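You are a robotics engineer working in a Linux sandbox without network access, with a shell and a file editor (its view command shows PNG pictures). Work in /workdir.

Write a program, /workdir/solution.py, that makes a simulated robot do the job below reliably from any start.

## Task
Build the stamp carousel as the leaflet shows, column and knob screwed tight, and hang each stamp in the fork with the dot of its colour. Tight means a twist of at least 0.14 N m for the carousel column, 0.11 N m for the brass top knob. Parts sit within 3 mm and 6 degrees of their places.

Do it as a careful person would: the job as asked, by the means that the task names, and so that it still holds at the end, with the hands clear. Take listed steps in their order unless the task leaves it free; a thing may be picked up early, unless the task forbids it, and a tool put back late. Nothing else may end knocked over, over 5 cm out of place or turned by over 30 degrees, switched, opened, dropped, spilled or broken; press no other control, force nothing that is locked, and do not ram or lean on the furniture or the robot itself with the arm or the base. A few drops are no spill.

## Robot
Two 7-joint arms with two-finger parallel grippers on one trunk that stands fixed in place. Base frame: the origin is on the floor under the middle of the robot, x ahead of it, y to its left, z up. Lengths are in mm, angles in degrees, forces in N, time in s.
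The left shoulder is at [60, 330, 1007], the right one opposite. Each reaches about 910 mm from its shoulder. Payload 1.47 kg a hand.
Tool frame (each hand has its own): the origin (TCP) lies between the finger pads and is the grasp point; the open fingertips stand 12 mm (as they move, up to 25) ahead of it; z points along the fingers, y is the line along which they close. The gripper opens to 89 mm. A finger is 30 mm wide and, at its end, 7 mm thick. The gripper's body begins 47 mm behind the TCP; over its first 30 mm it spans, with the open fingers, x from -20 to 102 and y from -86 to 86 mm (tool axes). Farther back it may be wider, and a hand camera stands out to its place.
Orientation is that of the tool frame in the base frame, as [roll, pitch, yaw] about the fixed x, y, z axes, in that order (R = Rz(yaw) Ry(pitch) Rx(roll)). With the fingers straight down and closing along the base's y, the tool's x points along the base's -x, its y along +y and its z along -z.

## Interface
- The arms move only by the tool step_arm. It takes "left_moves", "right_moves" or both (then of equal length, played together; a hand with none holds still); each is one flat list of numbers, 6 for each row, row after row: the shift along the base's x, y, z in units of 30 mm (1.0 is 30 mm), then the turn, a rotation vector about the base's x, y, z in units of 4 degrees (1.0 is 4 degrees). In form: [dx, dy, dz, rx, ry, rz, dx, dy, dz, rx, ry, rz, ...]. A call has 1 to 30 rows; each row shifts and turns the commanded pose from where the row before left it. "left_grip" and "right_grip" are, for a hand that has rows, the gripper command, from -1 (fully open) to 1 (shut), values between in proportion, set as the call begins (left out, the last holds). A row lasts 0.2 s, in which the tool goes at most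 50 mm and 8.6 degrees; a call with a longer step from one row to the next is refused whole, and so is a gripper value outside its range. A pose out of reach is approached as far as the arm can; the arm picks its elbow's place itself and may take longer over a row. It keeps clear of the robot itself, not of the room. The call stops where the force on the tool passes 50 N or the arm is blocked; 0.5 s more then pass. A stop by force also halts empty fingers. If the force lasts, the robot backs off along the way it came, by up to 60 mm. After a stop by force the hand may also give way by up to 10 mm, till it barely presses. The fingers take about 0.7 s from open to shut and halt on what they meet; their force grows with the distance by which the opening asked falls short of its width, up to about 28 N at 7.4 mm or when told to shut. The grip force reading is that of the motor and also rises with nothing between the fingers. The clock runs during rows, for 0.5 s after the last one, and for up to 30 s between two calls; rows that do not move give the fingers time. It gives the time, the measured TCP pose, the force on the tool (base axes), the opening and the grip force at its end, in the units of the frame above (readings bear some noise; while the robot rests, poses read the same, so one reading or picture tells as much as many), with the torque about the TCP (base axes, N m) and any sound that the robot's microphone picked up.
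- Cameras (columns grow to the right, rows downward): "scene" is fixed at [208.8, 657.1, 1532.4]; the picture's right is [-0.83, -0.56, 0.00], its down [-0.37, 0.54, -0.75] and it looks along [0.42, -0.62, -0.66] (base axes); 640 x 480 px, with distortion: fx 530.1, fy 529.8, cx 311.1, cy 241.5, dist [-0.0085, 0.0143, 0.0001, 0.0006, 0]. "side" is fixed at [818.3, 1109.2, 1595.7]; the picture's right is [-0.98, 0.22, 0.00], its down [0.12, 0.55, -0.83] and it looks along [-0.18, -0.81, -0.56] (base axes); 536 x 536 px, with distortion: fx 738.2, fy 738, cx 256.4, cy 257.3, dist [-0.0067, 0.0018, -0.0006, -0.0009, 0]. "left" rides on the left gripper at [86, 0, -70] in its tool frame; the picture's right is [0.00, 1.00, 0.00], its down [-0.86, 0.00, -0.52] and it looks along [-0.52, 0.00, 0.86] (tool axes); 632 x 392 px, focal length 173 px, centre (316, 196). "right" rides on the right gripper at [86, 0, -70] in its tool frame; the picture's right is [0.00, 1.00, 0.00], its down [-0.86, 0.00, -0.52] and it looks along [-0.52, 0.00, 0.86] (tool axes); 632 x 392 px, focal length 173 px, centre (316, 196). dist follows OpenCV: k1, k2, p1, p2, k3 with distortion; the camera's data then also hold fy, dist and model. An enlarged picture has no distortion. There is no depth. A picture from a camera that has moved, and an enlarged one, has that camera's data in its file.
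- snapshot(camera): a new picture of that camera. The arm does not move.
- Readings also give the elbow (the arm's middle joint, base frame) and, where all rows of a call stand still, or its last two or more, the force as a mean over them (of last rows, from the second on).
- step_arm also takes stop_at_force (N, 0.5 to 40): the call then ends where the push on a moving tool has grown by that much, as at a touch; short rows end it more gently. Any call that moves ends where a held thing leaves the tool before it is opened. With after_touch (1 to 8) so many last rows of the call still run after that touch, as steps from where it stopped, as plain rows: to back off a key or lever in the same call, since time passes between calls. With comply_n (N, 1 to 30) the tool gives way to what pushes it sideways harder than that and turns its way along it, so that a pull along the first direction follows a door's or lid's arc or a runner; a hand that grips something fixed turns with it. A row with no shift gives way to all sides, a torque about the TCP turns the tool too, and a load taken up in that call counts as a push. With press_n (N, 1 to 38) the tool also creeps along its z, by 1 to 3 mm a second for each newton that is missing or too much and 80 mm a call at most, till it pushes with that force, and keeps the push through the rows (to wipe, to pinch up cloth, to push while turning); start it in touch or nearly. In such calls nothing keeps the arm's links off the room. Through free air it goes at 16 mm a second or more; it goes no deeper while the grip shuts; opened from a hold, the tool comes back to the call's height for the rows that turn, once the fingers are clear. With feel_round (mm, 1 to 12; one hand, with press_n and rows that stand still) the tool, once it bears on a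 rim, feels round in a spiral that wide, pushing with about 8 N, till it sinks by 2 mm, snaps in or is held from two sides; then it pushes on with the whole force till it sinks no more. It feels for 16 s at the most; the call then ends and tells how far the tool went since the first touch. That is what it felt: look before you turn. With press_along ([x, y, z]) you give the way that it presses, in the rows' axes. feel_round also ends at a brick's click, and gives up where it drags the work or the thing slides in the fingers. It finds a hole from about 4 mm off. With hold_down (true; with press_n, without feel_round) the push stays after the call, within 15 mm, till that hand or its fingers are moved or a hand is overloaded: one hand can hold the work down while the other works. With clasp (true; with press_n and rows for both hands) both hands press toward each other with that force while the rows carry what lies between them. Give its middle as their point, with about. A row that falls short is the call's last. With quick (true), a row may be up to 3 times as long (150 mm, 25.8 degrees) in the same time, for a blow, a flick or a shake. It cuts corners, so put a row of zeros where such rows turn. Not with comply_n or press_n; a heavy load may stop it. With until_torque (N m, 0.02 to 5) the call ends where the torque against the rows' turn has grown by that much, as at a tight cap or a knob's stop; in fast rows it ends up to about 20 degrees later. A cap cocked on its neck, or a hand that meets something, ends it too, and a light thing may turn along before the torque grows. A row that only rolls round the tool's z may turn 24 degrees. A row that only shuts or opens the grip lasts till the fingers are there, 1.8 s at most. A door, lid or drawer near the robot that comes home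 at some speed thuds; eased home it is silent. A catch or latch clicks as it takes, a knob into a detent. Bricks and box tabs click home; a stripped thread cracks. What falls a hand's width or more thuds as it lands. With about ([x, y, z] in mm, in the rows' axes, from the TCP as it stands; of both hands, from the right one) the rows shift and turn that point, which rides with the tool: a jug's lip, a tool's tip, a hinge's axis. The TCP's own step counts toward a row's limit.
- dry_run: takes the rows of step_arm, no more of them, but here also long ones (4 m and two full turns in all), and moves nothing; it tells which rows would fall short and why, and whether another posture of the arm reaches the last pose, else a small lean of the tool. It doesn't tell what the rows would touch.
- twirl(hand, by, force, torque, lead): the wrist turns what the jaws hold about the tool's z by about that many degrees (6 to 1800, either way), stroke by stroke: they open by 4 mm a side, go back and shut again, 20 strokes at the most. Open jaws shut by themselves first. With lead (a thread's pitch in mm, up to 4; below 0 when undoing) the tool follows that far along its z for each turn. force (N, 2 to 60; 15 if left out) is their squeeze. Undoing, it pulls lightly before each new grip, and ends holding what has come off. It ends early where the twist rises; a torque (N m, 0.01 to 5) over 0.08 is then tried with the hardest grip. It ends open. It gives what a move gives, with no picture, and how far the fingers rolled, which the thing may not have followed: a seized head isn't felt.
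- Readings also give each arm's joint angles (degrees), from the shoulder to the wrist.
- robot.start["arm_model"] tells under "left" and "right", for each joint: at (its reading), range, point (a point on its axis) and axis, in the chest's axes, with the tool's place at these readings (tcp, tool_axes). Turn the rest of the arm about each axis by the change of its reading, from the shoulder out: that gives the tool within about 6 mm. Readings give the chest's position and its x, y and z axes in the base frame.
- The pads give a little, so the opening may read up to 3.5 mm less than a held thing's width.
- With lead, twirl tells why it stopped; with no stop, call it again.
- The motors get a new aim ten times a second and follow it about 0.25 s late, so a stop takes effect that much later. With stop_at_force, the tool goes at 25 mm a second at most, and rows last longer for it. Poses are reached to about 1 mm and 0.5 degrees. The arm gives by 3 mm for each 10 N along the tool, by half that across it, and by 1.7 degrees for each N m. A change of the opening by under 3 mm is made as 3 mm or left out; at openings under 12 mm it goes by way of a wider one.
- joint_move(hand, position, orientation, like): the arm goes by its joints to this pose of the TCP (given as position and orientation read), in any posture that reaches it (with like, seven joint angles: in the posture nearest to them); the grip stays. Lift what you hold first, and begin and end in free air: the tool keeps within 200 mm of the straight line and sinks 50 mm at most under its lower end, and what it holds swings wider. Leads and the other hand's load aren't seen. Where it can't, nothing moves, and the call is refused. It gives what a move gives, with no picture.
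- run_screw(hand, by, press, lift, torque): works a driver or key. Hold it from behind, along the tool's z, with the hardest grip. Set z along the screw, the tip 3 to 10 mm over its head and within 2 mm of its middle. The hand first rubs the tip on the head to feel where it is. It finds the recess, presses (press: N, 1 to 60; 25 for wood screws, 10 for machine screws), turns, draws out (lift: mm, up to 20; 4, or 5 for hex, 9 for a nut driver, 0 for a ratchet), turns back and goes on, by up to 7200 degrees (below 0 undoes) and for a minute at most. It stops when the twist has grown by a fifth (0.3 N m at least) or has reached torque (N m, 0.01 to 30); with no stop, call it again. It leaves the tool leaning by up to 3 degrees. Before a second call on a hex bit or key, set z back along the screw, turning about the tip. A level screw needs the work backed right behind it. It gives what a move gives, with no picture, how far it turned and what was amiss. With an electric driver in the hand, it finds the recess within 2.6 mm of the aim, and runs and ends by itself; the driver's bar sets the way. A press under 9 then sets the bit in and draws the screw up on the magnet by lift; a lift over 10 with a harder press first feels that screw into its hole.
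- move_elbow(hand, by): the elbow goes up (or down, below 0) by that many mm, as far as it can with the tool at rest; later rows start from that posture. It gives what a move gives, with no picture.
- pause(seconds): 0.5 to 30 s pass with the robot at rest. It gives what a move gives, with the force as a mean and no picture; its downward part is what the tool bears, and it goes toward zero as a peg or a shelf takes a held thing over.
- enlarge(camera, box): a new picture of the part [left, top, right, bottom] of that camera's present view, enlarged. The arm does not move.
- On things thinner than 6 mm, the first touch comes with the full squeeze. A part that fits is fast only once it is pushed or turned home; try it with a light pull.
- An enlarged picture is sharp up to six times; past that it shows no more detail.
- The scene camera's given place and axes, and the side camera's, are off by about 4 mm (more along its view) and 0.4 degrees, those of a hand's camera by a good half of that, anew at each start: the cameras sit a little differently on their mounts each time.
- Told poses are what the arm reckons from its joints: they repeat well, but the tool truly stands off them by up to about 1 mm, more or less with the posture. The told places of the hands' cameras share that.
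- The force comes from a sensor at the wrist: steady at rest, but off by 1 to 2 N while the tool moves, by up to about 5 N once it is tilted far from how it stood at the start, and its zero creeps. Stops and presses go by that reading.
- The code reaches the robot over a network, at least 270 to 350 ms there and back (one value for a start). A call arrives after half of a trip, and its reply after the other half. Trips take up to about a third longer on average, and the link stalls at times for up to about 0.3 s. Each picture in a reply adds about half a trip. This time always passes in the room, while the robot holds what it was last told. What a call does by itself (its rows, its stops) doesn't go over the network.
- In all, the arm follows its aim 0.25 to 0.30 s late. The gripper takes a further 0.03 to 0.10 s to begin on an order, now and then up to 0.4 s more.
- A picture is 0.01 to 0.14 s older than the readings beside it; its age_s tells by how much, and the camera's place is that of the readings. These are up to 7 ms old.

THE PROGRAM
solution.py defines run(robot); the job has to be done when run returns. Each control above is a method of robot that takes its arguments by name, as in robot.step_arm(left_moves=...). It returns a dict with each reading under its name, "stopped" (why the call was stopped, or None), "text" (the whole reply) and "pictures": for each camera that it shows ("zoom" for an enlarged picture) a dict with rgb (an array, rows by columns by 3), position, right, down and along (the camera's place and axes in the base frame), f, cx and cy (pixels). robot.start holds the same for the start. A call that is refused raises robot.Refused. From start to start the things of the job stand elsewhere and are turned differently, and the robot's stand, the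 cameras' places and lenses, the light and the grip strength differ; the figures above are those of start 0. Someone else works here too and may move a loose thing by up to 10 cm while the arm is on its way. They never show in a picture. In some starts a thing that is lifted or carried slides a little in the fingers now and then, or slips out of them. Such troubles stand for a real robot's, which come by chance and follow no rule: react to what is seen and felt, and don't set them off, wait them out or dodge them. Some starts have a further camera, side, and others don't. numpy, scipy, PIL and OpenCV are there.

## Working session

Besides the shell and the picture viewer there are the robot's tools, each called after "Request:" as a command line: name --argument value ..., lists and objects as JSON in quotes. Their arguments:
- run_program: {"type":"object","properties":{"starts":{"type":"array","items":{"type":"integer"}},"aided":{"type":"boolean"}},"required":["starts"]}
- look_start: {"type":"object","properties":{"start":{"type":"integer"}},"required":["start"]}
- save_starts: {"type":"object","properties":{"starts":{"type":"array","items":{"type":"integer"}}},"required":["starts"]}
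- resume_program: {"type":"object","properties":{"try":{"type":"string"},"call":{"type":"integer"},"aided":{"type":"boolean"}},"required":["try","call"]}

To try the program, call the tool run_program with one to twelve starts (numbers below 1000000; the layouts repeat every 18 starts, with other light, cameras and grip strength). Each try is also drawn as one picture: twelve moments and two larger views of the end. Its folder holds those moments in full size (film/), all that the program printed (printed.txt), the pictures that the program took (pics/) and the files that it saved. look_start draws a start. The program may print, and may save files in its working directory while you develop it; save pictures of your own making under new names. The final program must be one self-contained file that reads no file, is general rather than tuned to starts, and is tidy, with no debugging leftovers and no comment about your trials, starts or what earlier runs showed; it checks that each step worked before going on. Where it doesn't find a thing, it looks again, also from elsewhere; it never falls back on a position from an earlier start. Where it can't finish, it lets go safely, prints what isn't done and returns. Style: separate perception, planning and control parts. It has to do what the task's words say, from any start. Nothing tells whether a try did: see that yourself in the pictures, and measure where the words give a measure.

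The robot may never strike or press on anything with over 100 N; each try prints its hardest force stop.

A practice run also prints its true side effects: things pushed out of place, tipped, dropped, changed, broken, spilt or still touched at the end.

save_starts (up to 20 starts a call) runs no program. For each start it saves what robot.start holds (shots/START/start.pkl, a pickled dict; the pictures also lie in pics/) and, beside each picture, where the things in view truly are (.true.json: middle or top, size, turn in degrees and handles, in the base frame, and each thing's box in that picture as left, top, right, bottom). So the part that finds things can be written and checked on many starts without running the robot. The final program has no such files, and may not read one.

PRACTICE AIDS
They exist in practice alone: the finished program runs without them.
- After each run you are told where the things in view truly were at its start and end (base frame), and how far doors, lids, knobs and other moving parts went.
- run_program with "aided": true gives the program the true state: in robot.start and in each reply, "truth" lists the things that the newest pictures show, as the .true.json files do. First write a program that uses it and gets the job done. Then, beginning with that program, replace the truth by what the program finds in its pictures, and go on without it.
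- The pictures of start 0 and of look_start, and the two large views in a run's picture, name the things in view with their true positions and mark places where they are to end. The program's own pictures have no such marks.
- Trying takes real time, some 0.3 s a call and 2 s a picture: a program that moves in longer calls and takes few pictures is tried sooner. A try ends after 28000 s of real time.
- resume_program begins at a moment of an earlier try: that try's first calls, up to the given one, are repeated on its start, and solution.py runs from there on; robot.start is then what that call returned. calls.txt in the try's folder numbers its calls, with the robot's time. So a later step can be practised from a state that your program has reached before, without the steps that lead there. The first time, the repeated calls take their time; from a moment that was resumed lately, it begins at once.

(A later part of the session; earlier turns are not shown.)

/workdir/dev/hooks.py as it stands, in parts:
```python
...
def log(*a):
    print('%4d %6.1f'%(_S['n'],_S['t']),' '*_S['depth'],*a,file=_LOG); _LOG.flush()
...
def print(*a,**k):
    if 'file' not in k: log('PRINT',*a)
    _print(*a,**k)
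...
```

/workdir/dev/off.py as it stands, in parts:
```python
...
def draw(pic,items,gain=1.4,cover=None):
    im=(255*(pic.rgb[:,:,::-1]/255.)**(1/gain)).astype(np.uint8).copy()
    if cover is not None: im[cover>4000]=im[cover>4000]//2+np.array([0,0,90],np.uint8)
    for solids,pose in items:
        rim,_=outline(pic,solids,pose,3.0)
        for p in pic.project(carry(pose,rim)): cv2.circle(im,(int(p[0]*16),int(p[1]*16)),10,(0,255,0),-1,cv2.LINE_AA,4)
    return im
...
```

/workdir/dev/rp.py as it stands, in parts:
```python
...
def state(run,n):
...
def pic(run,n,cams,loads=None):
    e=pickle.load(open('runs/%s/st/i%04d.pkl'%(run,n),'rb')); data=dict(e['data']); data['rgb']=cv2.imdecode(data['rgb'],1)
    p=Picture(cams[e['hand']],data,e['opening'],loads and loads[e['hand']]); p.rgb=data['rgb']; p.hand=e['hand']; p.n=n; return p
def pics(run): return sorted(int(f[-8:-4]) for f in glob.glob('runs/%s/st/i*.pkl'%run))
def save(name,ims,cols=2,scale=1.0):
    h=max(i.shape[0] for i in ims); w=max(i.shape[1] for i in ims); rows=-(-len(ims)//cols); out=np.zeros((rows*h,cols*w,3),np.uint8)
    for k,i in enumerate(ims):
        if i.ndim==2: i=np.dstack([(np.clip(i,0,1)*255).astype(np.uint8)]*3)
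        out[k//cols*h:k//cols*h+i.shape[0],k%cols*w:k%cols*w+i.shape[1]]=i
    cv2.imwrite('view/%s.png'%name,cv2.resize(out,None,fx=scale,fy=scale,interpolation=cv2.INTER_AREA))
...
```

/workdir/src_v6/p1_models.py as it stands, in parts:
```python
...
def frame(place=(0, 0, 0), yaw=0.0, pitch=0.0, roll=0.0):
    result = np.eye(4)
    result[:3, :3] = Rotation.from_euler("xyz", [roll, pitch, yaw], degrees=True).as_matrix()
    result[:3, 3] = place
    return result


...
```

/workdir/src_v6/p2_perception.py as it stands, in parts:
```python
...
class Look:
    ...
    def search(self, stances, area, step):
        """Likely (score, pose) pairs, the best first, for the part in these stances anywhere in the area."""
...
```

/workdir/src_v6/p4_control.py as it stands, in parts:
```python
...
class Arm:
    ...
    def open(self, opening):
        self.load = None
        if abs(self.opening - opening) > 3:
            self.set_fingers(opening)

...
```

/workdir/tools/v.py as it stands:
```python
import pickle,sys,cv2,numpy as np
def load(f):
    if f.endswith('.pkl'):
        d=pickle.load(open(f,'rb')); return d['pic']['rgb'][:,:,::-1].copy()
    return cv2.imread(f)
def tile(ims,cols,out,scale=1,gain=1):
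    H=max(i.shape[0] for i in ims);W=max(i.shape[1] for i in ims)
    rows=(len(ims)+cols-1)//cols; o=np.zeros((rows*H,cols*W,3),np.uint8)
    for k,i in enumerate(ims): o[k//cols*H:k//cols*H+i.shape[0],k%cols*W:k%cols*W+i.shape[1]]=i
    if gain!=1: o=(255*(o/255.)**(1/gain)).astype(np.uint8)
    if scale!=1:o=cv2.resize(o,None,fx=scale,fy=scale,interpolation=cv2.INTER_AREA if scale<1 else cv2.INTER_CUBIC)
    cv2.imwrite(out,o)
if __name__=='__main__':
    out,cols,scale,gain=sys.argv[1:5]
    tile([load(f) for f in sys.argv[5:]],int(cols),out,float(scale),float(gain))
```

```bash
cd /workdir; cat src/p1_models.py; cat dev/rp.py; ls runs/021_start83 runs/021_start83/* | head -40
```

```text
"""Builds the stamp carousel: column on foot, wheel on column, knob on top, six stamps in their forks.

Lengths are in mm and angles in degrees. The file has five parts: models, perception, planning,
control and the job. A hand's pose is q = (x, y, z, azimuth, tilt): the tool's x points toward the
azimuth, the fingers lean that way by the tilt, and the line along which they close stays level.
"""
import itertools
from functools import lru_cache, partial

import cv2
import numpy as np
from scipy.optimize import least_squares, linear_sum_assignment
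from scipy.sparse import coo_matrix
from scipy.sparse.csgraph import dijkstra
from scipy.spatial import ConvexHull
from scipy.spatial.transform import Rotation

# ======================================================================================
# Models: frames, solids, the parts and the hand
# ======================================================================================

TABLE = 800.0
WORK_AREA = (330.0, 940.0, -620.0, 620.0)
SIDE_ROOM = 660.0                                          # furniture may stand farther out than this
SHOULDERS = {"left": np.array([60.0, 330.0, 1007.0]), "right": np.array([60.0, -330.0, 1007.0])}
COLOURS = ("red", "yellow", "green", "blue", "purple", "black")

COLUMN_SEAT, WHEEL_SEAT, KNOB_SEAT = 24.0, 130.0, 152.0    # heights over the foot's underside
COLUMN_SHOULDER = WHEEL_SEAT - COLUMN_SEAT
PLATE = 3.0                                                # thickness of the wheel
DOT_RING, FORK_RING = 32.0, 56.6                           # radii on the wheel
STAMP_HANG = 54.0                                          # height of a stamp's head underside
STAMP_BLOCK = 19.8, 10.3, 17.0                             # half length, half depth and top of its block
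LEAFLET_LEAN = 30.0
FINGERTIP = 25.5                                           # ahead of the TCP, fingers near shut
UP, UPRIGHT = np.array([0.0, 0.0, 1.0]), np.eye(4)


class Trouble(Exception):
    """A step did not work out; it may be tried again."""


def wrap(angle):
    return (np.asarray(angle) + 180.0) % 360.0 - 180.0


def unit(vectors):
    return vectors / (np.linalg.norm(vectors, axis=-1, keepdims=True) + 1e-9)


def dot(a, b):
    return (a * b).sum(-1, keepdims=True)


def heading(angle):
    return np.array([np.cos(np.radians(angle)), np.sin(np.radians(angle)), 0.0])


def frame(place=(0, 0, 0), yaw=0.0, pitch=0.0, roll=0.0):
    result = np.eye(4)
    result[:3, :3] = Rotation.from_euler("xyz", [roll, pitch, yaw], degrees=True).as_matrix()
    result[:3, 3] = place
    return result


def nudge(step):
    """The frame for a shift (three numbers) and a rotation vector (three more)."""
    result = np.eye(4)
    result[:3, :3] = Rotation.from_rotvec(step[3:6], degrees=True).as_matrix()
    result[:3, 3] = step[:3]
    return result


def inverse(pose):
    return np.linalg.inv(pose)


def carry(pose, points):
    """Points moved by a frame, or by each of a stack of frames."""
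    shift = pose[..., None, :3, 3] if pose.ndim > 2 else pose[:3, 3]
    return np.asarray(points, float) @ np.swapaxes(pose[..., :3, :3], -1, -2) + shift


def on_table(point):
    return np.r_[point[:2], TABLE]


def yaw_of(pose):
    return float(np.degrees(np.arctan2(-pose[0, 1], pose[1, 1])))


def lean_of(pose):
    return float(np.degrees(np.arccos(np.clip(pose[2, 2], -1, 1))))


def tool_frame(q):
    q = np.asarray(q, float)
    ca, sa = np.cos(np.radians(q[..., 3])), np.sin(np.radians(q[..., 3]))
    ct, st = np.cos(np.radians(q[..., 4])), np.sin(np.radians(q[..., 4]))
    zero = np.zeros_like(ca)
    rows = [[ct * ca, sa, st * ca, q[..., 0]], [ct * sa, -ca, st * sa, q[..., 1]],
            [st, zero, -ct, q[..., 2]], [zero, zero, zero, zero + 1]]
    return np.stack([np.stack(row, -1) for row in rows], -2)


def tool_pose(tool):
    azimuth = np.degrees(np.arctan2(tool[0, 1], -tool[1, 1]))
    return np.r_[tool[:3, 3], azimuth, np.degrees(np.arctan2(tool[2, 0], -tool[2, 2]))]


def shifted(q, shift):
    return np.asarray(q, float) + np.r_[shift, 0.0, 0.0]


def raised(q, height):
    return shifted(q, (0.0, 0.0, height))


class Solid:
    """A convex piece: its corners give the outline, a box or cylinder round it the distance."""

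    def __init__(self, corners, is_round):
        self.corners, self.is_round = np.asarray(corners, float), is_round
        low, high = self.corners.min(0), self.corners.max(0)
        self.middle, self.half = (low + high) / 2, (high - low) / 2

    def distance(self, points):
        gap = np.abs(points - self.middle)
        if self.is_round:
            gap = np.stack([np.hypot(gap[..., 0], gap[..., 1]), gap[..., 2]], -1) - self.half[1:]
        else:
            gap = gap - self.half
        return np.linalg.norm(np.maximum(gap, 0), axis=-1) + np.minimum(gap.max(-1), 0)

    def skin(self, step):
        """Points spread over the surface, about a step apart."""
        axes = [np.linspace(-h, h, int(np.ceil(2 * h / step)) + 1) for h in self.half]
        points = np.stack(np.meshgrid(*axes), -1).reshape(-1, 3)
        points = points[(np.abs(points) > self.half - 1e-6).any(1)]
        if self.is_round:
            radius = np.maximum(np.hypot(points[:, 0], points[:, 1]), 1e-6)
            points[:, :2] *= np.minimum(1, self.half[0] / radius)[:, None]
        return points + self.middle


def turned(*profile, at=(0, 0, 0)):
    """A solid of revolution through these (radius, height) points."""
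    count = 4 * int(4 * np.sqrt(max(r for r, _ in profile)))
    angles = np.linspace(0, 2 * np.pi, count, endpoint=False)
    rings = [np.c_[r * np.cos(angles), r * np.sin(angles), np.full(count, z)] for r, z in profile]
    return Solid(np.concatenate(rings) + at, True)


def block(xs, ys, zs):
    return Solid(list(itertools.product(xs, ys, zs)), False)


class Part:
    """A thing of the job: its shape, how it is gripped, and where it is believed to be."""

    def __init__(self, name, paint, solids, grip_height=0.0, lowest_tip=0.0, width=0.0, yaws=(0,)):
        self.name, self.paint, self.solids = name, paint, solids
        self.grip_height, self.lowest_tip, self.width = grip_height, lowest_tip, width
        self.corners = np.concatenate([solid.corners for solid in solids])
        self.skin = np.concatenate([solid.skin(11.0) for solid in solids])
        self.height, self.radius = self.corners[:, 2].max(), np.hypot(*self.corners[:, :2].T).max()
        self.spine = np.linspace(0, self.height, 4)[:, None] * UP
        self.yaws = yaws            # the turns about its axis at which it looks different
        self.marks = solids         # what is measured for an exact pose
        self.landmarks = self.corners[::7]      # what a good view of it shows
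        self.faces = []             # flat tops whose rims show within the outline
        self.cores = [solids[0].middle, grip_height * UP]       # points at which its paint shows
        self.bulk = solids          # what the hand keeps clear of
        self.slices = solids        # what hides other things
        self.falls = []             # the ways it can lie on the table
        self.balance = grip_height  # where along its axis it is best taken when it lies
        self.other_holds = []       # (place on its axis, turn of the hand from across to lengthwise)
        self.least_clarity = 0.5    # at which it counts as seen
        self.pose = None
        self.mounted = False
        self.is_lost = False        # the pose is only where to look first
        self.label = 0.0            # stamps: evidence that the label is on the -y face of the pose

    @property
    def place(self):
        return self.pose[:3, 3]

    @property
    def spot(self):
        """Where the part is on the table, or over it."""
        return on_table(carry(self.pose, self.balance * UP))

    @property
    def is_fallen(self):
        return lean_of(self.pose) > 30

    @property
    def is_upside_down(self):
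        return lean_of(self.pose) > 150

    @property
    def heights(self):
        """Of its lowest and its highest point over the table."""
        heights = carry(self.pose, self.corners)[:, 2] - TABLE
        return heights.min(), heights.max()

    def lying(self, tilt, turn=0.0):
        """The part turned about its axis, tipped over toward x, and laid on the level z = 0."""
        pose = frame(pitch=tilt) @ frame(-self.balance * UP, turn)
        return frame(-carry(pose, self.corners)[:, 2].min() * UP) @ pose

    def stance(self):
        """How the part rests, whatever its spot and the direction in which it points."""
        direction = np.degrees(np.arctan2(*self.pose[1::-1, 2])) if self.is_fallen else yaw_of(self.pose)
        return inverse(frame(self.spot, direction)) @ self.pose

    def breadth(self, height, direction):
        """How wide the part is at this place on its axis, measured in a direction of the room."""
        along = direction @ self.pose[:3, :3]
        points = np.concatenate([self.corners, self.skin])
        return self.height if abs(along[2]) > 0.7 else np.ptp(points[np.abs(points[:, 2] - height) < 7] @ along)

    def sinkage(self, width):
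        """How far the part has slid down, at least, if the fingers hold it where it is only this wide."""
        radii, heights = np.hypot(*self.corners[:, :2].T), self.corners[:, 2]
        thin = (heights > self.grip_height) & (radii < width / 2 + 2)
        return heights[thin].min(initial=self.height) - self.lowest_tip

    def mismatch(self, pose):
        """How far the part is from this pose, at whichever end that is more."""
        ends = [(0, 0, 0), (0, 0, self.height), (40 * (len(self.yaws) > 1), 0, 0)]
        return np.linalg.norm(carry(pose, ends) - carry(self.pose, ends), axis=1).max()


def make_stamp(colour):
    length, depth, top = STAMP_BLOCK
    solids = [block((-length, length), (-depth, depth), (3, top)), turned((8.3, top), (8.3, 20), (4.75, 32)),
              turned((4.75, 32), (4.75, 54)), turned((10.9, 54), (12, 65.7), (7.7, 74))]
    stamp = Part(colour + " stamp", colour, solids, 65.7, 56.5, 24.0, range(0, 180, 15))
    stamp.faces, stamp.landmarks, stamp.least_clarity = [turned((7.7, 74))], solids[0].skin(8.0), 0.4
    stamp.falls, stamp.other_holds = [stamp.lying(88.4, 90), stamp.lying(99.1)], [(10.0, 0), (37.0, 90)]
    return stamp


def make_wheel():
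    wheel = Part("wheel", "any", [turned((75, 0), (75, PLATE)), turned((13, PLATE), (13, 21))],
                 13.0, 5.0, 26.0, range(0, 60, 6))
    wheel.marks = [turned((6.05, PLATE), at=DOT_RING * heading(60 * k)) for k in range(6)]
    wheel.faces = [turned((13, 21)), turned((5.25, 21))]
    wheel.landmarks = np.concatenate([mark.corners[::7] for mark in wheel.marks])
    return wheel


def make_foot():
    solids = [turned((63.65, 0), (63.65, 9), (61.7, 11), (13, 19)), turned((13, 19), (13, 24)),
              turned((4, 24), (4, 38))]
    foot = Part("foot", "black", solids, 22.0, 19.0, 26.0)
    foot.marks, foot.landmarks, foot.cores = solids[:1], solids[0].corners[::7], [(45, 0, 3), (-45, 0, 3)]
    return foot


def make_column():
    solids = [turned((11, 0), (11, 106)), turned((5, 106), (5, 128)), turned((3, 128), (3, 139))]
    column = Part("column", "steel", solids, 93.0, 80.0, 22.0)
    column.faces, column.least_clarity, column.balance = [turned((11, 106)), turned((3, 139))], 0.55, 66.0
    column.falls, column.other_holds = [column.lying(90)], [(25.0, 0), (95.0, 0)]
    return column


def make_knob():
    solids = [turned((8, 0), (8, 15)), turned((14, 15), (14, 25), (12.3, 26.6))]
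    knob = Part("knob", "brass", solids, 20.0, 5.0, 28.0)
    knob.falls, knob.other_holds = [knob.lying(90), knob.lying(68.2), knob.lying(180)], [(13.3, 90)]
    return knob


def make_leaflet():
    """Its frame stands at the middle of the lower edge, with z up the leaning sheet."""
    sheet = block((0, 5), np.linspace(-210, 210, 9), np.linspace(0, 300, 9))
    leaflet = Part("leaflet", "grey", [sheet])
    leaflet.cores = [(0, 0, 6)]
    leaflet.bulk = [block((-4, 150), (-214, 214), (-4, 304))]
    leaflet.slices = [block((0, 5), np.linspace(-210, 210, 9), (z, z + 15)) for z in range(0, 300, 15)]
    return leaflet


CAMERA_MOUNT = np.array([[0, -0.8559, -0.5172, 86], [1, 0, 0, 0], [0, -0.5172, 0.8559, -70], [0, 0, 0, 1]])
PICTURE = (632, 392)
FOCAL = 173.3


def fingertip(opening):
    return np.interp(opening, (22, 40, 60, 89), (FINGERTIP, 24.5, 21.5, 13))


@lru_cache(maxsize=None)
def finger_solids(opening):
    """Fingers, linkage and palm in the tool frame, at an opening in whole mm."""
    tip = fingertip(opening)
    solids = [block((-20, 20), (-52, 52), (-80, -47))]
    for side in (-1, 1):
        inner = side * opening / 2
        solids += [block((-14, 14), (inner, inner + side * 7), (tip - 16, tip)),
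                   block((-15, 15), (inner, inner + side * 13), (tip - 40, tip - 16)),
                   block((-16, 16), (inner, inner + side * 22), (tip - 58, tip - 40)),
                   block((-16, 16), (inner, inner + side * 42), (-80, tip - 58))]
    return solids


@lru_cache(maxsize=None)
def hand_skin(opening):
    """Points on the whole hand in the tool frame: fingers, body, camera with its stalk, wrist."""
    bulk = [block((-29, 29), (-52, 52), (-110, -80)), block((-38, 38), (-52, 52), (-150, -110)),
            block((66, 106), (-24, 24), (-92, -47)), block((38, 80), (-10, 10), (-135, -85)),
            block((-64, -38), (-22, 22), (-155, -100)), turned((50, -290), (50, -150))]
    return np.concatenate([solid.skin(12.0) for solid in finger_solids(opening)]
                          + [solid.skin(20.0) for solid in bulk])


class Scene:
    """All that is believed about the things on the table."""

    def __init__(self):
        self.leaflet, self.foot, self.column = make_leaflet(), make_foot(), make_column()
        self.wheel, self.knob = make_wheel(), make_knob()
        self.stamps = [make_stamp(colour) for colour in COLOURS]
        self.parts = [self.leaflet, self.foot, self.wheel, *self.stamps, self.knob, self.column]
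        self.forks = {}         # colour: direction of its fork in the wheel's frame
        self.dot_misfits = np.zeros((6, len(COLOURS)))      # of each dot with each colour, summed
        self.table_rim = None   # the lines round an area that is known to be table
        self.loading_side = None    # the direction in which a fork best faces while it gets its stamp

    def floor(self):
        """The height below which the hand may not go: over everything, while nothing is known."""
        return TABLE + self.column.height if self.table_rim is None else TABLE - 3

    def note_table(self):
        """The table reaches at least as far as the things that stand on it."""
        bases = [carry(part.pose, part.solids[0].corners) for part in self.placed()]
        self.table_rim = ConvexHull(np.concatenate(bases)[:, :2]).equations

    def inland(self, spots):
        """How far within the known part of the table these spots lie."""
        return -(spots[..., :2] @ self.table_rim[:, :2].T + self.table_rim[:, 2]).max(-1)

    def wall(self):
        return 700.0 if self.leaflet.pose is None else self.leaflet.place[0] + 180

    def off_leaflet(self, spots):
        """How far these spots on the table lie from the leaflet; below zero if under or behind it."""
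        if self.leaflet.pose is None:
            return np.full(spots.shape[:-1], np.inf)
        local = carry(inverse(frame(self.leaflet.place, yaw_of(self.leaflet.pose))), spots)
        return np.maximum(-local[..., 0], np.abs(local[..., 1]) - 210)

    def tallest_loose(self, load):
        loose = [part for part in self.parts[1:] if not part.mounted and not (load and part is load[0])]
        return TABLE + max(part.height for part in loose)

    def placed(self, without=()):
        return [part for part in self.parts if part.pose is not None and part not in without]

    def stances(self, part):
        """The ways in which a part may come to rest when dropped: on the table, the foot's rim or the wheel."""
        stances = [UPRIGHT, *part.falls]
        if part is self.wheel:
            stances.append(frame(7 * UP))
        if part is self.knob and self.wheel.mounted:
            stances += [frame((WHEEL_SEAT + PLATE) * UP) @ stance for stance in stances]
        return stances

    def loading_spot(self):
        """The spot on the table over which stamps are lifted to their forks."""
        return self.foot.spot + (0 if self.loading_side is None else 115 * heading(self.loading_side))

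    def off_loading_side(self, stamp, turn=0.0):
        """By what angle the stamp's fork would miss the loading side after this turn of the wheel."""
        return abs(wrap(yaw_of(self.wheel.pose) + self.forks[stamp.paint] + turn - self.loading_side))

    def misturn(self, stamp):
        return abs(wrap(yaw_of(stamp.pose) - yaw_of(self.seat(stamp))))

    def off_seat(self, stamp):
        return np.linalg.norm(stamp.place - self.seat(stamp)[:3, 3])

    def hangs_right(self, stamp):
        return stamp.mounted and self.off_seat(stamp) < 2.3 and self.misturn(stamp) < 3.8

    def seat(self, part):
        """Where a part belongs on the carousel."""
        if part in self.stamps:
            fork = self.forks[part.paint]
            spot = FORK_RING * heading(fork) + (0, 0, PLATE - STAMP_HANG)
            return self.wheel.pose @ frame(spot, fork + 90)
        height = {self.column: COLUMN_SEAT, self.wheel: WHEEL_SEAT, self.knob: KNOB_SEAT}[part]
        return frame(self.foot.place + (0, 0, height))

exec(open('/workdir/dev/off.py').read())
def state(run,n):
    d=pickle.load(open('runs/%s/st/p%04d.pkl'%(run,n),'rb')); S=Scene(); by={p.name:p for p in S.parts}
    for k,(a,b,c,e) in d['poses'].items():
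        if k in by: by[k].pose,by[k].mounted,by[k].label,by[k].is_lost=a,b,c,e
    S.__dict__.update(d['scene']); cams={}
    if 'table_rim' not in d['scene']:
        e=pickle.load(open('runs/%s/st/step02.pkl'%run,'rb')); S.table_rim=ConvexHull(np.concatenate([carry(a,by[k].solids[0].corners) for k,(a,*_) in e['poses'].items() if a is not None])[:,:2]).equations
    for h in d['cams']: cams[h]=Camera(); cams[h].__dict__.update(d['cams'][h])
    loads={h:l and (by[l[0]],l[1]) for h,l in d['loads'].items()}
    return S,cams,loads,d['truth'],by
def pic(run,n,cams,loads=None):
    e=pickle.load(open('runs/%s/st/i%04d.pkl'%(run,n),'rb')); data=dict(e['data']); data['rgb']=cv2.imdecode(data['rgb'],1)
    p=Picture(cams[e['hand']],data,e['opening'],loads and loads[e['hand']]); p.rgb=data['rgb']; p.hand=e['hand']; p.n=n; return p
def pics(run): return sorted(int(f[-8:-4]) for f in glob.glob('runs/%s/st/i*.pkl'%run))
def save(name,ims,cols=2,scale=1.0):
    h=max(i.shape[0] for i in ims); w=max(i.shape[1] for i in ims); rows=-(-len(ims)//cols); out=np.zeros((rows*h,cols*w,3),np.uint8)
    for k,i in enumerate(ims):
        if i.ndim==2: i=np.dstack([(np.clip(i,0,1)*255).astype(np.uint8)]*3)
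        out[k//cols*h:k//cols*h+i.shape[0],k%cols*w:k%cols*w+i.shape[1]]=i
    cv2.imwrite('view/%s.png'%name,cv2.resize(out,None,fx=scale,fy=scale,interpolation=cv2.INTER_AREA))
def terr(part,pose,T):
    t=T.get(tname(part)); return carry(pose,(0,0,part.height/2))-t['centre']
runs/021_start83/calls.txt
runs/021_start83/film.png
runs/021_start83/log.txt
runs/021_start83/printed.txt
runs/021_start83/solution.py

runs/021_start83:
calls.txt
film
film.png
fit
log.txt
pics
printed.txt
solution.py
st

runs/021_start83/film:
00_0s.png
01_21s.png
02_32s.png
03_53s.png
04_77s.png
05_102s.png
06_114s.png
07_137s.png
08_170s.png
09_209s.png
10_257s.png
11_276s.png

runs/021_start83/fit:
0018_foot.jpg
0020_foot.jpg
0023_foot.jpg
0025_foot.jpg
0027_foot.jpg
0029_foot.jpg
0032_foot.jpg
0036_foot.jpg
```

```bash
cd /workdir; ls runs/021_start83/fit | tail -40; python3 - <<'E'
exec(open('/workdir/dev/rp.py').read())
print(pics('021_start83'))
import glob
print(sorted(glob.glob('runs/021_start83/st/p*'))[-12:])
E
sed -n 120,160p runs/021_start83/log.txt | cut -c1-200
```

```text
0018_foot.jpg
0020_foot.jpg
0023_foot.jpg
0025_foot.jpg
0027_foot.jpg
0029_foot.jpg
0032_foot.jpg
0036_foot.jpg
0038_foot.jpg
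0040_foot.jpg
0042_foot.jpg
0044_foot.jpg
0046_foot.jpg
0049_foot.jpg
0094_column.jpg
0096_column.jpg
[7, 9, 13, 15, 18, 20, 23, 25, 27, 29, 32, 36, 38, 40, 42, 44, 46, 49, 52, 55, 59, 61, 64, 67, 70, 73, 75, 78, 81, 84, 89, 92, 94, 96]
['runs/021_start83/st/p0064.pkl', 'runs/021_start83/st/p0067.pkl', 'runs/021_start83/st/p0070.pkl', 'runs/021_start83/st/p0073.pkl', 'runs/021_start83/st/p0075.pkl', 'runs/021_start83/st/p0078.pkl', 'runs/021_start83/st/p0081.pkl', 'runs/021_start83/st/p0084.pkl', 'runs/021_start83/st/p0089.pkl', 'runs/021_start83/st/p0092.pkl', 'runs/021_start83/st/p0094.pkl', 'runs/021_start83/st/p0096.pkl']
  96  260.5     < make_room False 
  96  260.5  PRINT Trouble: the fallen column can't be stood up
  96  260.5  > put_back
  97  266.4   . l step_ 13 {'stop_at_force': 6.0} [ 776.9  572.1 1059.1   56.2   30.1] F [-0.1  0.1  0.4] tw 0.002 w 88.9 el 1166.8 J [ -2. -25.  -0.  67.  40.] J2 48 ey 362 aside -25  
  97  266.4  > fasten column
  97  266.4   > mount column 5.50
  97  266.4    > fetch column 
  97  266.4     > make_room column
  97  266.4     < make_room False 
  97  266.4  PRINT Trouble: the fallen column can't be stood up
  97  266.4  > put_back
  98  270.1   . l step_ 14 {'stop_at_force': 6.0} [ 758.2  568.8 1105.3   56.2   30.1] F [-0.4  0.   0.3] tw 0.002 w 88.9 el 1182.9 J [ -2. -26.  -1.  71.  39.] J2 44 ey 362 aside -22  
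  98  270.1  > fasten column
  98  270.1   > mount column 5.50
  98  270.1    > fetch column 
  98  270.1     > make_room column
  98  270.1     < make_room False 
  98  270.1  PRINT Trouble: the fallen column can't be stood up
  98  270.1  > put_back
  98  270.1  > fasten column
  98  270.1   > mount column 5.50
  98  270.1    > fetch column 
  98  270.1     > make_room column
  98  270.1     < make_room False 
  98  270.1  PRINT Trouble: the fallen column can't be stood up
  98  270.1  > put_back
  98  270.1  > fasten column
  98  270.1   > mount column 5.50
  98  270.1    > fetch column 
  98  270.1     > make_room column
  98  270.1     < make_room False 
  98  270.1  PRINT Trouble: the fallen column can't be stood up
  98  270.1  > put_back
  98  270.1  > fasten column
  98  270.1   > mount column 5.50
  98  270.1    > fetch column 
  98  270.1     > make_room column
  98  270.1     < make_room False 
  98  270.1  PRINT Trouble: the fallen column can't be stood up
  98  270.1  > put_back
  98  270.1  > fasten column
```

```bash
cd /workdir; cat dev/off.py | head -40; python3 - <<'E'
exec(open('/workdir/dev/rp.py').read())
run='021_start83'
S,cams,loads,T,by=state(run,96)
ims=[]
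for n in (61,70,94,96):
    p=pic(run,n,cams)
    ims.append(draw(p,[(S.column.solids,frame((805,199,800))),(S.column.solids,S.column.pose if S.column.pose is not None else frame((0,0,0)))]))
    print(n,ims[-1].shape)
save('a',ims,2,0.6)
E
```

```text
import sys,glob,pickle,time,importlib.util
sys.path[:0]=['tools']
src=''.join(open(f).read() for f in sorted(glob.glob('/workdir/src/p*.py')))
exec(compile(src,'sol','exec'),globals())
from v import tile
np.set_printoptions(precision=2,suppress=True,linewidth=200)
TN={'leaflet':'stamp carousel leaflet','foot':'iron carousel foot','wheel':'carousel wheel','column':'carousel column','knob':'brass top knob'}
def tname(p): return TN.get(p.name,p.name.replace('stamp','office stamp'))
def LP(f,cam,hand):
    d=pickle.load(open(f,'rb')); p=Picture(cam,d['pic'],d['state'][hand+'_width']); p.rgb=d['pic']['rgb']; return p
def draw(pic,items,gain=1.4,cover=None):
    im=(255*(pic.rgb[:,:,::-1]/255.)**(1/gain)).astype(np.uint8).copy()
    if cover is not None: im[cover>4000]=im[cover>4000]//2+np.array([0,0,90],np.uint8)
    for solids,pose in items:
        rim,_=outline(pic,solids,pose,3.0)
        for p in pic.project(carry(pose,rim)): cv2.circle(im,(int(p[0]*16),int(p[1]*16)),10,(0,255,0),-1,cv2.LINE_AA,4)
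    return im
def loadD(d):
    R=pickle.load(open(d+'/D.pkl','rb')); cams={h:Camera() for h in SHOULDERS}; out=[]
    for e in R['D']:
        data=dict(e['data']); data['rgb']=cv2.imdecode(data['rgb'],1); p=Picture(cams[e['hand']],data,e['opening']); p.rgb=data['rgb']; p.tag=e['tag']; p.hand=e['hand']; p.truth=e['truth']; out.append(p)
    for h in cams: learn_table_tint([p for p in out if p.hand==h and p.tag=='survey'])
    S=Scene(); S.leaflet.pose=R['leaflet']; T=out[-1].truth
    for p in S.parts[1:]: t=T[tname(p)]; p.pose=frame([*t['centre'][:2],800],t['yaw']+(30 if p is S.wheel else 0))
    S.note_table()
    return S,cams,out
def camstr(c): return '%s %s'%(c.error[:3,3],Rotation.from_matrix(c.error[:3,:3]).as_rotvec(degrees=True))
def loadC(d):
    S,cams,P=loadD(d); cal=pickle.load(open('dev/cal12.pkl','rb'))
    for h in cams: cams[h].error=cal[d,h]
    return S,cams,P
61 (392, 632, 3)
70 (392, 632, 3)
94 (392, 632, 3)
96 (392, 632, 3)
```

View /workdir/view/a.png

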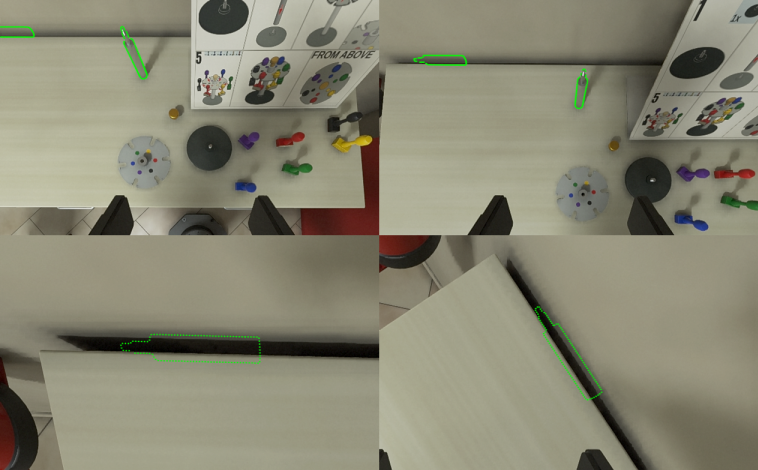

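```bash
cd /workdir; grep -h CHECK runs/021_*/printed.txt | cut -c1-420; grep -n "CHECK" -B30 -A8 dev/hooks.py | sed -n 1,70p
```

```text
CHECK purple [-2.6  0.   1.9  0. ]
CHECK ok
CHECK ok
CHECK black [-2.   0.   1.6  0. ]
CHECK green [-2.4  0.   1.9  0. ]
CHECK column [218. 193.  50.] wheel [-39. 184.  -8.] knob [93. 99. -6.] red [155.  -79.  -90.3   0. ] yellow [314.5 -79.   51.8   0. ] green [177.2 -79.   85.9   0. ] blue [ 84.5 -79.  -40.7   0. ] purple [ 47.8 -79.   37.6   0. ] black [302.7 -79.  -13.7   0. ]
CHECK ok
CHECK red [-0.7  0.   4.4  0. ]
CHECK ok
CHECK ok
CHECK ok
CHECK ok
120-    _dump(s,'step%02d'%_S['step']); log('=== STEP',_S['step'],'call',_S['n'])
121-    return _att(s,step,*a,**k)
122-Job.attempt=_attempt
123-_print=print
124-def print(*a,**k):
125-    if 'file' not in k: log('PRINT',*a)
126-    _print(*a,**k)
127-_ji=Job.__init__
128-def _jinit(s,robot):
129-    _ji(s,robot); _S['job']=s
130-    if _RESUME: _restore(s,'/workdir/runs/%s/st/step%02d.pkl'%_RESUME[:2]); _S['n']=_RESUME[2]; s.scene.loading_side=s.scene.loading_side or (plan_loading_side(s.scene) if s.scene.wheel.mounted else None); log('loading',s.scene.loading_side)
131-Job.__init__=_jinit
132-_run=run
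133-def run(robot):
134-    for t in robot.start.get('truth') or []: _S['truth'][t['name']]=t
135-    t0=time.process_time()
136-    try: _run(robot)
137-    except Exception:
138-        log(traceback.format_exc()); _print(traceback.format_exc()[-400:])
139-    if robot.start.get('truth'):
140-        for c in ('scene','left','right'):
141-            for t in robot.snapshot(camera=c).get('truth') or []: _S['truth'][t['name']]=t
142-        T=_S['truth']; C=lambda n:np.array(T[n]['centre']); F=C(_TN['foot']); o=[]
143-        for n,z in (('column',893.5),('wheel',940.5),('knob',965.5)):
144-            d=C(_TN[n])-F
145-            if np.hypot(*d[:2])>1.6 or abs(C(_TN[n])[2]-z)>1.6 or T[_TN[n]]['tilt']>2: o.append('%s %s'%(n,d))
146-        for c in COLOURS:
147-            t=T[c+' office stamp']; d=C(c+' office stamp')-F; a=np.degrees(np.arctan2(d[1],d[0])); e=(np.hypot(*d[:2])-56.6,t['centre'][2]-916,float(wrap(t['yaw']-a-90)),t['tilt'])
148-            log('FINAL',c,np.array(e))
149-            if abs(e[0])>2 or abs(e[1])>1.1 or abs(e[2])>4 or e[3]>2: o.append('%s %s'%(c,np.array(e).round(1)))
150:        _print('CHECK',*(o or ['ok']))
151-    _print('end t=%.0f calls=%d cpu=%.0f'%(_S['t'],_S['n'],time.process_time()-t0))
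152-
153-# ---- fault injection: open the fingers once, where the load first is so near the foot's axis ----
154-if _FAULT:
155-    _play=Arm.play
156-    def _p(s,poses,*a,**k):
157-        F=_S.setdefault('faults',None)
158-        if F is None:
```

```bash
cd /workdir; cat src/p4_control.py; grep -h -E "put_home|step_.*stop_at_force': 1.7" runs/021_start78/log.txt | cut -c1-170 | head -30
```

```text
# ======================================================================================
# Control: one arm's moves, grips and pictures
# ======================================================================================

STILL = [0.0] * 6
SIDE_STIFFNESS = 6.7            # N for each mm that the arm gives across the tool


class Arm:
    def __init__(self, robot, hand, readings):
        self.robot, self.hand, self.readings = robot, hand, readings
        self.camera = Camera()
        self.load = None        # (part, its frame in the tool's) while something is held
        self.grip_width = 0.0   # the opening with which it is held
        self.aim = self.tool    # the commanded pose, from which the rows count
        model = robot.start["arm_model"][hand]
        self.roll_sense = np.sign(np.dot(model["axis"][6], model["tool_axes"][2]))

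    def call(self, control, **arguments):
        try:
            reply = getattr(self.robot, control)(**arguments)
        except self.robot.Refused as refusal:
            raise Trouble("%s was refused: %s" % (control, refusal))
        self.readings.update(reply)
        return reply

    def reading(self, name):
        return np.array(self.readings[self.hand + "_" + name], float)

    @property
    def opening(self):
        return float(self.reading("width"))

    @property
    def tool(self):
        roll, pitch, yaw = self.reading("orientation")
        return frame(self.reading("position"), yaw, pitch, roll)

    @property
    def q(self):
        """The hand's commanded pose, with the azimuth on the turn that the wrist's last joint is on."""
        q = tool_pose(self.aim)
        guess = bearing(self.hand, q) - self.roll_sense * self.reading("joint angles")[6]
        q[3] = guess + wrap(q[3] - guess)
        return q

    @property
    def view(self):
        return View(self.camera, self.tool, self.opening, self.load)

    def twist(self):
        """The torque on the tool about its own z."""
        return float(self.reading("wrist_torque") @ self.tool[:3, 2])

    def play(self, poses, rests=2, **options):
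        """Go through the poses, one a row. Returns why the move was stopped, or None."""
        tools = np.concatenate([self.aim[None], tool_frame(poses)])
        turns = Rotation.from_matrix(tools[1:, :3, :3] @ tools[:-1, :3, :3].transpose(0, 2, 1))
        rows = np.c_[np.diff(tools[:, :3, 3], axis=0) / 30, turns.as_rotvec(degrees=True) / 4].tolist()
        rows += [STILL] * rests
        for first in range(0, len(rows), 30):
            moves = {self.hand + "_moves": [value for row in rows[first:first + 30] for value in row]}
            stopped = self.call("step_arm", **moves, **options)["stopped"]
            if stopped:
                break
        # Single readings scatter more than the arm strays, so they correct the aim only in part.
        error = inverse(tools[-1]) @ self.tool
        error = np.r_[error[:3, 3], Rotation.from_matrix(error[:3, :3]).as_rotvec(degrees=True)]
        is_astray = stopped or np.linalg.norm(error[:3]) > 3 or np.linalg.norm(error[3:]) > 2
        share = 0.3 + 0.7 * ramp(np.linalg.norm(error[:3]), 0.6, 1.2) if rests == 2 else 0.0
        self.aim = self.tool if is_astray else tools[-1] @ nudge(error * share)
        self.check_load()
        return stopped

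    def check_load(self):
        """Fingers that have closed further have lost the part, or hold a thinner piece of it higher up."""
        if not self.load or self.opening > self.grip_width - 5:
            return
        (part, grasp), self.grip_width = self.load, self.opening
        if self.opening > 3 and lean_of(self.tool @ grasp) < 30:
            self.load = part, grasp @ frame(-part.sinkage(self.opening) * UP)
            raise Trouble("the %s slid far in the fingers" % part.name)
        below = on_table(carry(self.tool @ grasp, part.balance * UP))
        self.load, part.pose, part.is_lost = None, frame(below, yaw_of(self.tool @ grasp)), True
        raise Trouble("the %s slipped out of the fingers" % part.name)

    def follow(self, route, stride=36.0):
        """Go along a route in free air, starting and ending softly."""
        walked = measure(route, stride, 7.0)
        count = int(np.ceil(walked[-1] + 1.5))
        pace = np.minimum(np.minimum(np.arange(1, count + 1), np.arange(count, 0, -1)) / 2.3, 1)
        stopped = self.play(resample(route, walked, walked[-1] * np.cumsum(pace) / pace.sum()))
        if stopped or np.linalg.norm(self.q[:3] - route[-1][:3]) > 6 or abs(wrap(self.q[3] - route[-1][3])) > 4:
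            raise Trouble("the %s hand did not get there (%s)" % (self.hand, stopped))

    def line(self, goal, stride):
        start = self.q
        goal = np.r_[goal[:3], start[3] + wrap(goal[3] - start[3]), goal[4]]
        return np.linspace(start, goal, int(measure(np.array([start, goal]), stride, 5.0)[-1]) + 2)

    def move(self, goal, stride=20.0):
        self.follow(self.line(goal, stride), stride)

    def rise(self, height, stride=20.0):
        self.move(within_reach(self.hand, [raised(self.q, height)])[0], stride)

    def feel(self, goal, force=3.0, stride=1.0):
        """Move in a straight line until something is touched. Returns whether it was."""
        line = self.line(goal, stride)
        if not self.play(line[1:], rests=1, stop_at_force=force):
            return False
        way = unit(line[-1, :3] - line[0, :3])
        self.aim = tool_frame(shifted(np.r_[line[0, :3], line[-1, 3:]], way * (way @ (self.q[:3] - line[0, :3]))))
        return True

    def sink(self, height, free_force):
        """Lower the hand to this height, or as far as it goes, giving way to what pushes it sideways."""
        for _ in range(5):
            if not self.feel(np.r_[self.q[:2], height - 2.5, self.q[3:]], 3.0, 1.2) or self.q[2] < height + 1.5:
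                return
            push = (self.reading("force") - free_force) * (1, 1, 0)
            self.play([shifted(self.q, push / SIDE_STIFFNESS)])

    def set_fingers(self, opening):
        command = float(np.clip(1 - 2 * opening / 89, -1, 1))
        self.call("step_arm", **{self.hand + "_moves": STILL, self.hand + "_grip": command})

    def open(self, opening):
        self.load = None
        if abs(self.opening - opening) > 3:
            self.set_fingers(opening)

    def twirl(self, **arguments):
        reply = self.call("twirl", hand=self.hand, **arguments)
        self.aim = self.tool
        return reply

    def lift_elbow(self):
        """Bring the elbow back up if it has drifted aside, where it could meet the furniture."""
        level = Posture(self.hand, self.q[None]).level[0]
        if abs(np.cross(level, self.reading("elbow") - SHOULDERS[self.hand])[2]) > 45:
            self.call("move_elbow", hand=self.hand, by=150)
            self.aim = self.tool

    @property
    def is_tangled(self):
        return np.abs(self.reading("joint angles")[[0, 2, 4]]).max() > 85

    def untangle(self, q):
        """Go to this pose with the arm's joints near the middle of their ranges; the way must be free air."""
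        joints = self.reading("joint angles")
        easy = joints * (0, 0, 0, 1, 0, 1, 0)
        easy[0] = bearing(self.hand, q)
        if np.abs(joints - easy)[[0, 2, 4]].max() > 40:
            angles = Rotation.from_matrix(tool_frame(q)[:3, :3]).as_euler("xyz", degrees=True)
            self.call("joint_move", hand=self.hand, position=[float(x) for x in q[:3]],
                      orientation=angles.tolist(), like=easy.tolist())
            self.aim = self.tool

    def picture(self, points=None, box=None):
        """A picture enlarged on these points or on a box of the camera's view, else the whole view."""
        if points is not None:
            pixels = self.view.project(points)
            low, high = np.clip(pixels.min(0) - 6, 0, PICTURE), np.clip(pixels.max(0) + 6, 0, PICTURE)
            half = np.array(PICTURE) / 2 * max(((high - low) / PICTURE).max(), 1 / 6)
            middle = np.clip((low + high) / 2, half, PICTURE - half)
            box = np.r_[middle - half, middle + half].round()
        if box is None:
            data = self.call("snapshot", camera=self.hand)["pictures"][self.hand]
        else:
            data = self.call("enlarge", camera=self.hand, box=[int(edge) for edge in box])["pictures"]["zoom"]
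        self.check_load()
        return Picture(self.camera, data, self.opening, self.load)
 281  870.2   > put_home purple stamp
 283  874.6    . r step_ 11 {'stop_at_force': 1.7} [ 590.2  -18.8  968.3 -118.5    0.2] F [-1.1 -1.   1. ] tw 0.001 w 23.6 el 1235.7 J [ 40. -13.   6.  74. 145.] J2 29 ey
 315  944.8   > put_home black stamp
 317  949.9    . r step_ 12 {'stop_at_force': 1.7} [580.6  -3.4 966.8 -13.4   0.1] F [-1.9 -1.   1.1] tw -0.000 w 24.0 el 1238.0 J [28.  5. -3. 73. 47.] J2 29 ey -237 asi
 350 1019.1   > put_home red stamp
 352 1024.1    . r step_ 12 {'stop_at_force': 1.7} [581.1  -4.1 968.1  31.4  -0.2] F [-1.7 -1.   0.8] tw 0.001 w 24.0 el 1237.0 J [30.  2. -2. 74.  2.] J2 29 ey -232 asid
 386 1094.2   > put_home yellow stamp
 388 1099.2    . r step_ 12 {'stop_at_force': 1.7} [ 605.8  -24.5  970.9 -113.9    9.9] F [-0.9 -1.2  0.8] tw -0.004 w 24.0 el 1187.1 J [ 38. -12.   3.  92. 142.] J2 42 e
 445 1221.3   > put_home green stamp
 447 1226.2    . r step_ 12 {'stop_at_force': 1.7} [583.3  -9.6 969.2 -95.    9.8] F [-1.8 -0.8  0.8] tw -0.005 w 24.0 el 1216.1 J [ 36.  -2.  -7.  84. 130.] J2 35 ey -20
 478 1300.0   > put_home blue stamp
 480 1305.2    . r step_ 12 {'stop_at_force': 1.7} [579.3  -1.8 967.9  29.5   0. ] F [-1.6 -0.4  0.8] tw 0.000 w 24.0 el 1238.0 J [32.  1. -0. 74.  3.] J2 29 ey -230 asid
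 520 1397.3   > put_home black stamp
 522 1402.3    . l step_ 12 {'stop_at_force': 1.7} [671.4   1.4 969.4 -33.   20.2] F [-0.3 -0.6  0.2] tw 0.025 w 24.0 el 1234.1 J [24.  4. -0. 48. -5.] J2 30 ey 246 aside
```

```bash
cd /workdir; python3 - <<'E'
import glob,re,numpy as np
A=[]
for f in sorted(glob.glob('runs/021_*/log.txt')+glob.glob('runs/017_*/log.txt')):
    r=[]
    for l in open(f):
        m=re.search(r'FINAL (\w+) \[(.*)\]',l)
        if m:
            v=np.array(m.group(2).split(),float)
            if abs(v[1])<3: r.append(v)
    if r:
        r=np.array(r); print(f[5:16],r[:,0].round(1),'mean %.1f'%r[:,0].mean(),r[:,2].round(1)); 
        if '021' in f: A+=list(r)
A=np.array(A); print(A.mean(0),A.std(0))
E
ls pics shots | head; python3 - <<'E'
import json,glob
f=sorted(glob.glob('/workdir/shots/*/pics/*scene.true.json'))[0]; d=json.load(open(f)); print(f); print(json.dumps(d)[:2500])
E
```

```text
017_start54 [-1.8 -0.8 -1.4  1.9  1.1 -0. ] mean -0.2 [ 0.2  0.5  1.1  0.1  0.  -1. ]
017_start55 [-0.5  1.6  0.4 -0.8 -1.1 -1.6] mean -0.3 [ 5.1  3.2  0.   2.6  0.  -2. ]
017_start57 [-2.  -1.6 -1.1  0.8  1.4 -1.4] mean -0.6 [1.6 0.  2.  1.5 1.  1.7]
017_start58 [-1.2 -1.5 -0.5  0.  -0.5 -2. ] mean -1.0 [-1.1 -0.5 -0.1  0.3  0.3  0.3]
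017_start59 [ 0.  -0.6 -0.6 -0.5 -0.6 -1.1] mean -0.6 [ 1.  -0.   0.9 -1.1 -2.   2. ]
017_start60 [ 0.7 -0.2 -1.1 -0.5 -0.6  0. ] mean -0.3 [ 2.  -1.8  1.  -1.1 -0.7  0.3]
017_start61 [-0.2 -1.1  1.   0.4 -0.5 -1.3] mean -0.3 [ 1.1  0.7  2.  -1.1  1.  -2.8]
017_start62 [ 0.6  0.5  0.4 -0.6 -1.4 -1.6] mean -0.3 [ 0.  -0.9 -1.  -0.1 -0.7  3.9]
017_start63 [-1.1 -1.4  0.2  1.1  1.5 -0.2] mean -0.0 [ 0.  -0.2  0.1 -1.7 -1.   0.5]
017_start64 [-1.4  0.2 -0.  -0.8 -1.8] mean -0.8 [ 1.   0.3 -1.  -0.5 -0.2]
017_start65 [-1.5  0.6  1.4  0.4 -1.  -1.9] mean -0.3 [ 0.9  0.  -1.3  1.   0.3  1.2]
021_start78 [ 1.1  1.5 -0.2 -1.  -2.6 -1.1] mean -0.4 [ 0.3 -1.   0.7 -0.3  1.9 -0. ]
021_start79 [-1.  -0.9  0.3 -1.3 -1.2 -1. ] mean -0.9 [-2.3 -1.   0.1  2.6 -1.1  2.3]
021_start80 [-1.  -1.4 -1.  -0.2  0.4  1.1] mean -0.4 [-0.3 -0.4  2.3  1.1 -0.6 -0. ]
021_start81 [ 0.4  0.2 -1.  -0.5 -0.2 -2. ] mean -0.5 [ 1.6 -1.3 -1.3 -1.  -0.1  1.6]
021_start82 [ 1.2  0.4 -2.4 -0.8 -0.5 -0.2] mean -0.4 [ 1.9  1.   1.9 -0.6 -1.1 -0.5]
021_start84 [-0.6 -1.  -1.  -1.6 -0.6  0.3] mean -0.8 [-1.   1.3  0.7  0.  -1.1  1.4]
021_start85 [-0.7 -0.5 -0.8 -0.6  1.4  0. ] mean -0.2 [ 4.4  1.1  1.6  0.1 -2.  -1. ]
021_start86 [-0.8  0.7  1.4 -1.2 -1.4 -0.6] mean -0.3 [ 0.5  1.3 -1.   1.8 -0.5 -1.5]
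021_start87 [-1.4 -0.9 -1.7  0.1  0.3 -0.3] mean -0.6 [ 0.1 -0.8  0.5  0.7  0.6 -0.7]
021_start88 [-0.6 -1.9  0.4  1.2  0.7 -1.6] mean -0.3 [-1.1  0.2 -2.  -2.9 -0.2 -1. ]
021_start89 [-0.3 -1.3 -0.7  0.3 -0.5 -0.7] mean -0.5 [-0.5 -0.5 -0.2  2.6 -0.7 -1.2]
[-0.48090909  0.          0.07954545  0.        ] [0.925587  0.        1.3469454 0.       ]
pics:

shots:
0
1
10
11
12
13
14
/workdir/shots/0/pics/000_scene.true.json
{"time_s": 0.0, "things": [{"name": "iron carousel foot", "centre": [675.0, 92.0, 819.0], "size": [128.0, 128.0, 38.0], "yaw": 159.0, "tilt": 0, "foot_top_z": [800.0, 838.0], "box": [242, 254, 309, 304]}, {"name": "carousel wheel", "centre": [571.0, 346.0, 811.0], "size": [150.0, 149.0, 21.0], "yaw": -111.0, "tilt": 0, "foot_top_z": [800.0, 821.0], "box": [182, 362, 279, 448]}, {"name": "red office stamp", "centre": [589.0, -125.0, 837.0], "size": [40.0, 24.0, 74.0], "yaw": -68.0, "tilt": 0, "foot_top_z": [800.0, 874.0], "box": [362, 206, 377, 242]}, {"name": "yellow office stamp", "centre": [521.0, 45.0, 837.0], "size": [40.0, 24.0, 74.0], "yaw": 61.0, "tilt": 0, "foot_top_z": [800.0, 874.0], "box": [344, 266, 369, 304]}, {"name": "green office stamp", "centre": [586.0, -257.0, 837.0], "size": [40.0, 24.0, 74.0], "yaw": 92.0, "tilt": 0, "foot_top_z": [800.0, 874.0], "box": [390, 177, 407, 210]}, {"name": "blue office stamp", "centre": [708.0, -124.0, 837.0], "size": [40.0, 24.0, 74.0], "yaw": -100.0, "tilt": 0, "foot_top_z": [800.0, 874.0], "box": [312, 187, 331, 222]}, {"name": "purple office stamp", "centre": [733.0, -284.0, 837.0], "size": [40.0, 24.0, 74.0], "yaw": 148.0, "tilt": 0, "foot_top_z": [800.0, 874.0], "box": [342, 151, 357, 184]}, {"name": "black office stamp", "centre": [790.0, -194.0, 837.0], "size": [40.0, 24.0, 74.0], "yaw": -102.0, "tilt":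 0, "foot_top_z": [800.0, 874.0], "box": [300, 161, 318, 194]}, {"name": "carousel column", "centre": [729.0, 321.0, 869.0], "size": [22.0, 22.0, 139.0], "yaw": 5.0, "tilt": 0, "foot_top_z": [800.0, 939.0], "box": [151, 290, 177, 352]}, {"name": "brass top knob", "centre": [761.0, 393.0, 813.0], "size": [28.0, 28.0, 27.0], "yaw": 35.0, "tilt": 0, "foot_top_z": [800.0, 827.0], "box": [112, 351, 131, 372]}]}
```

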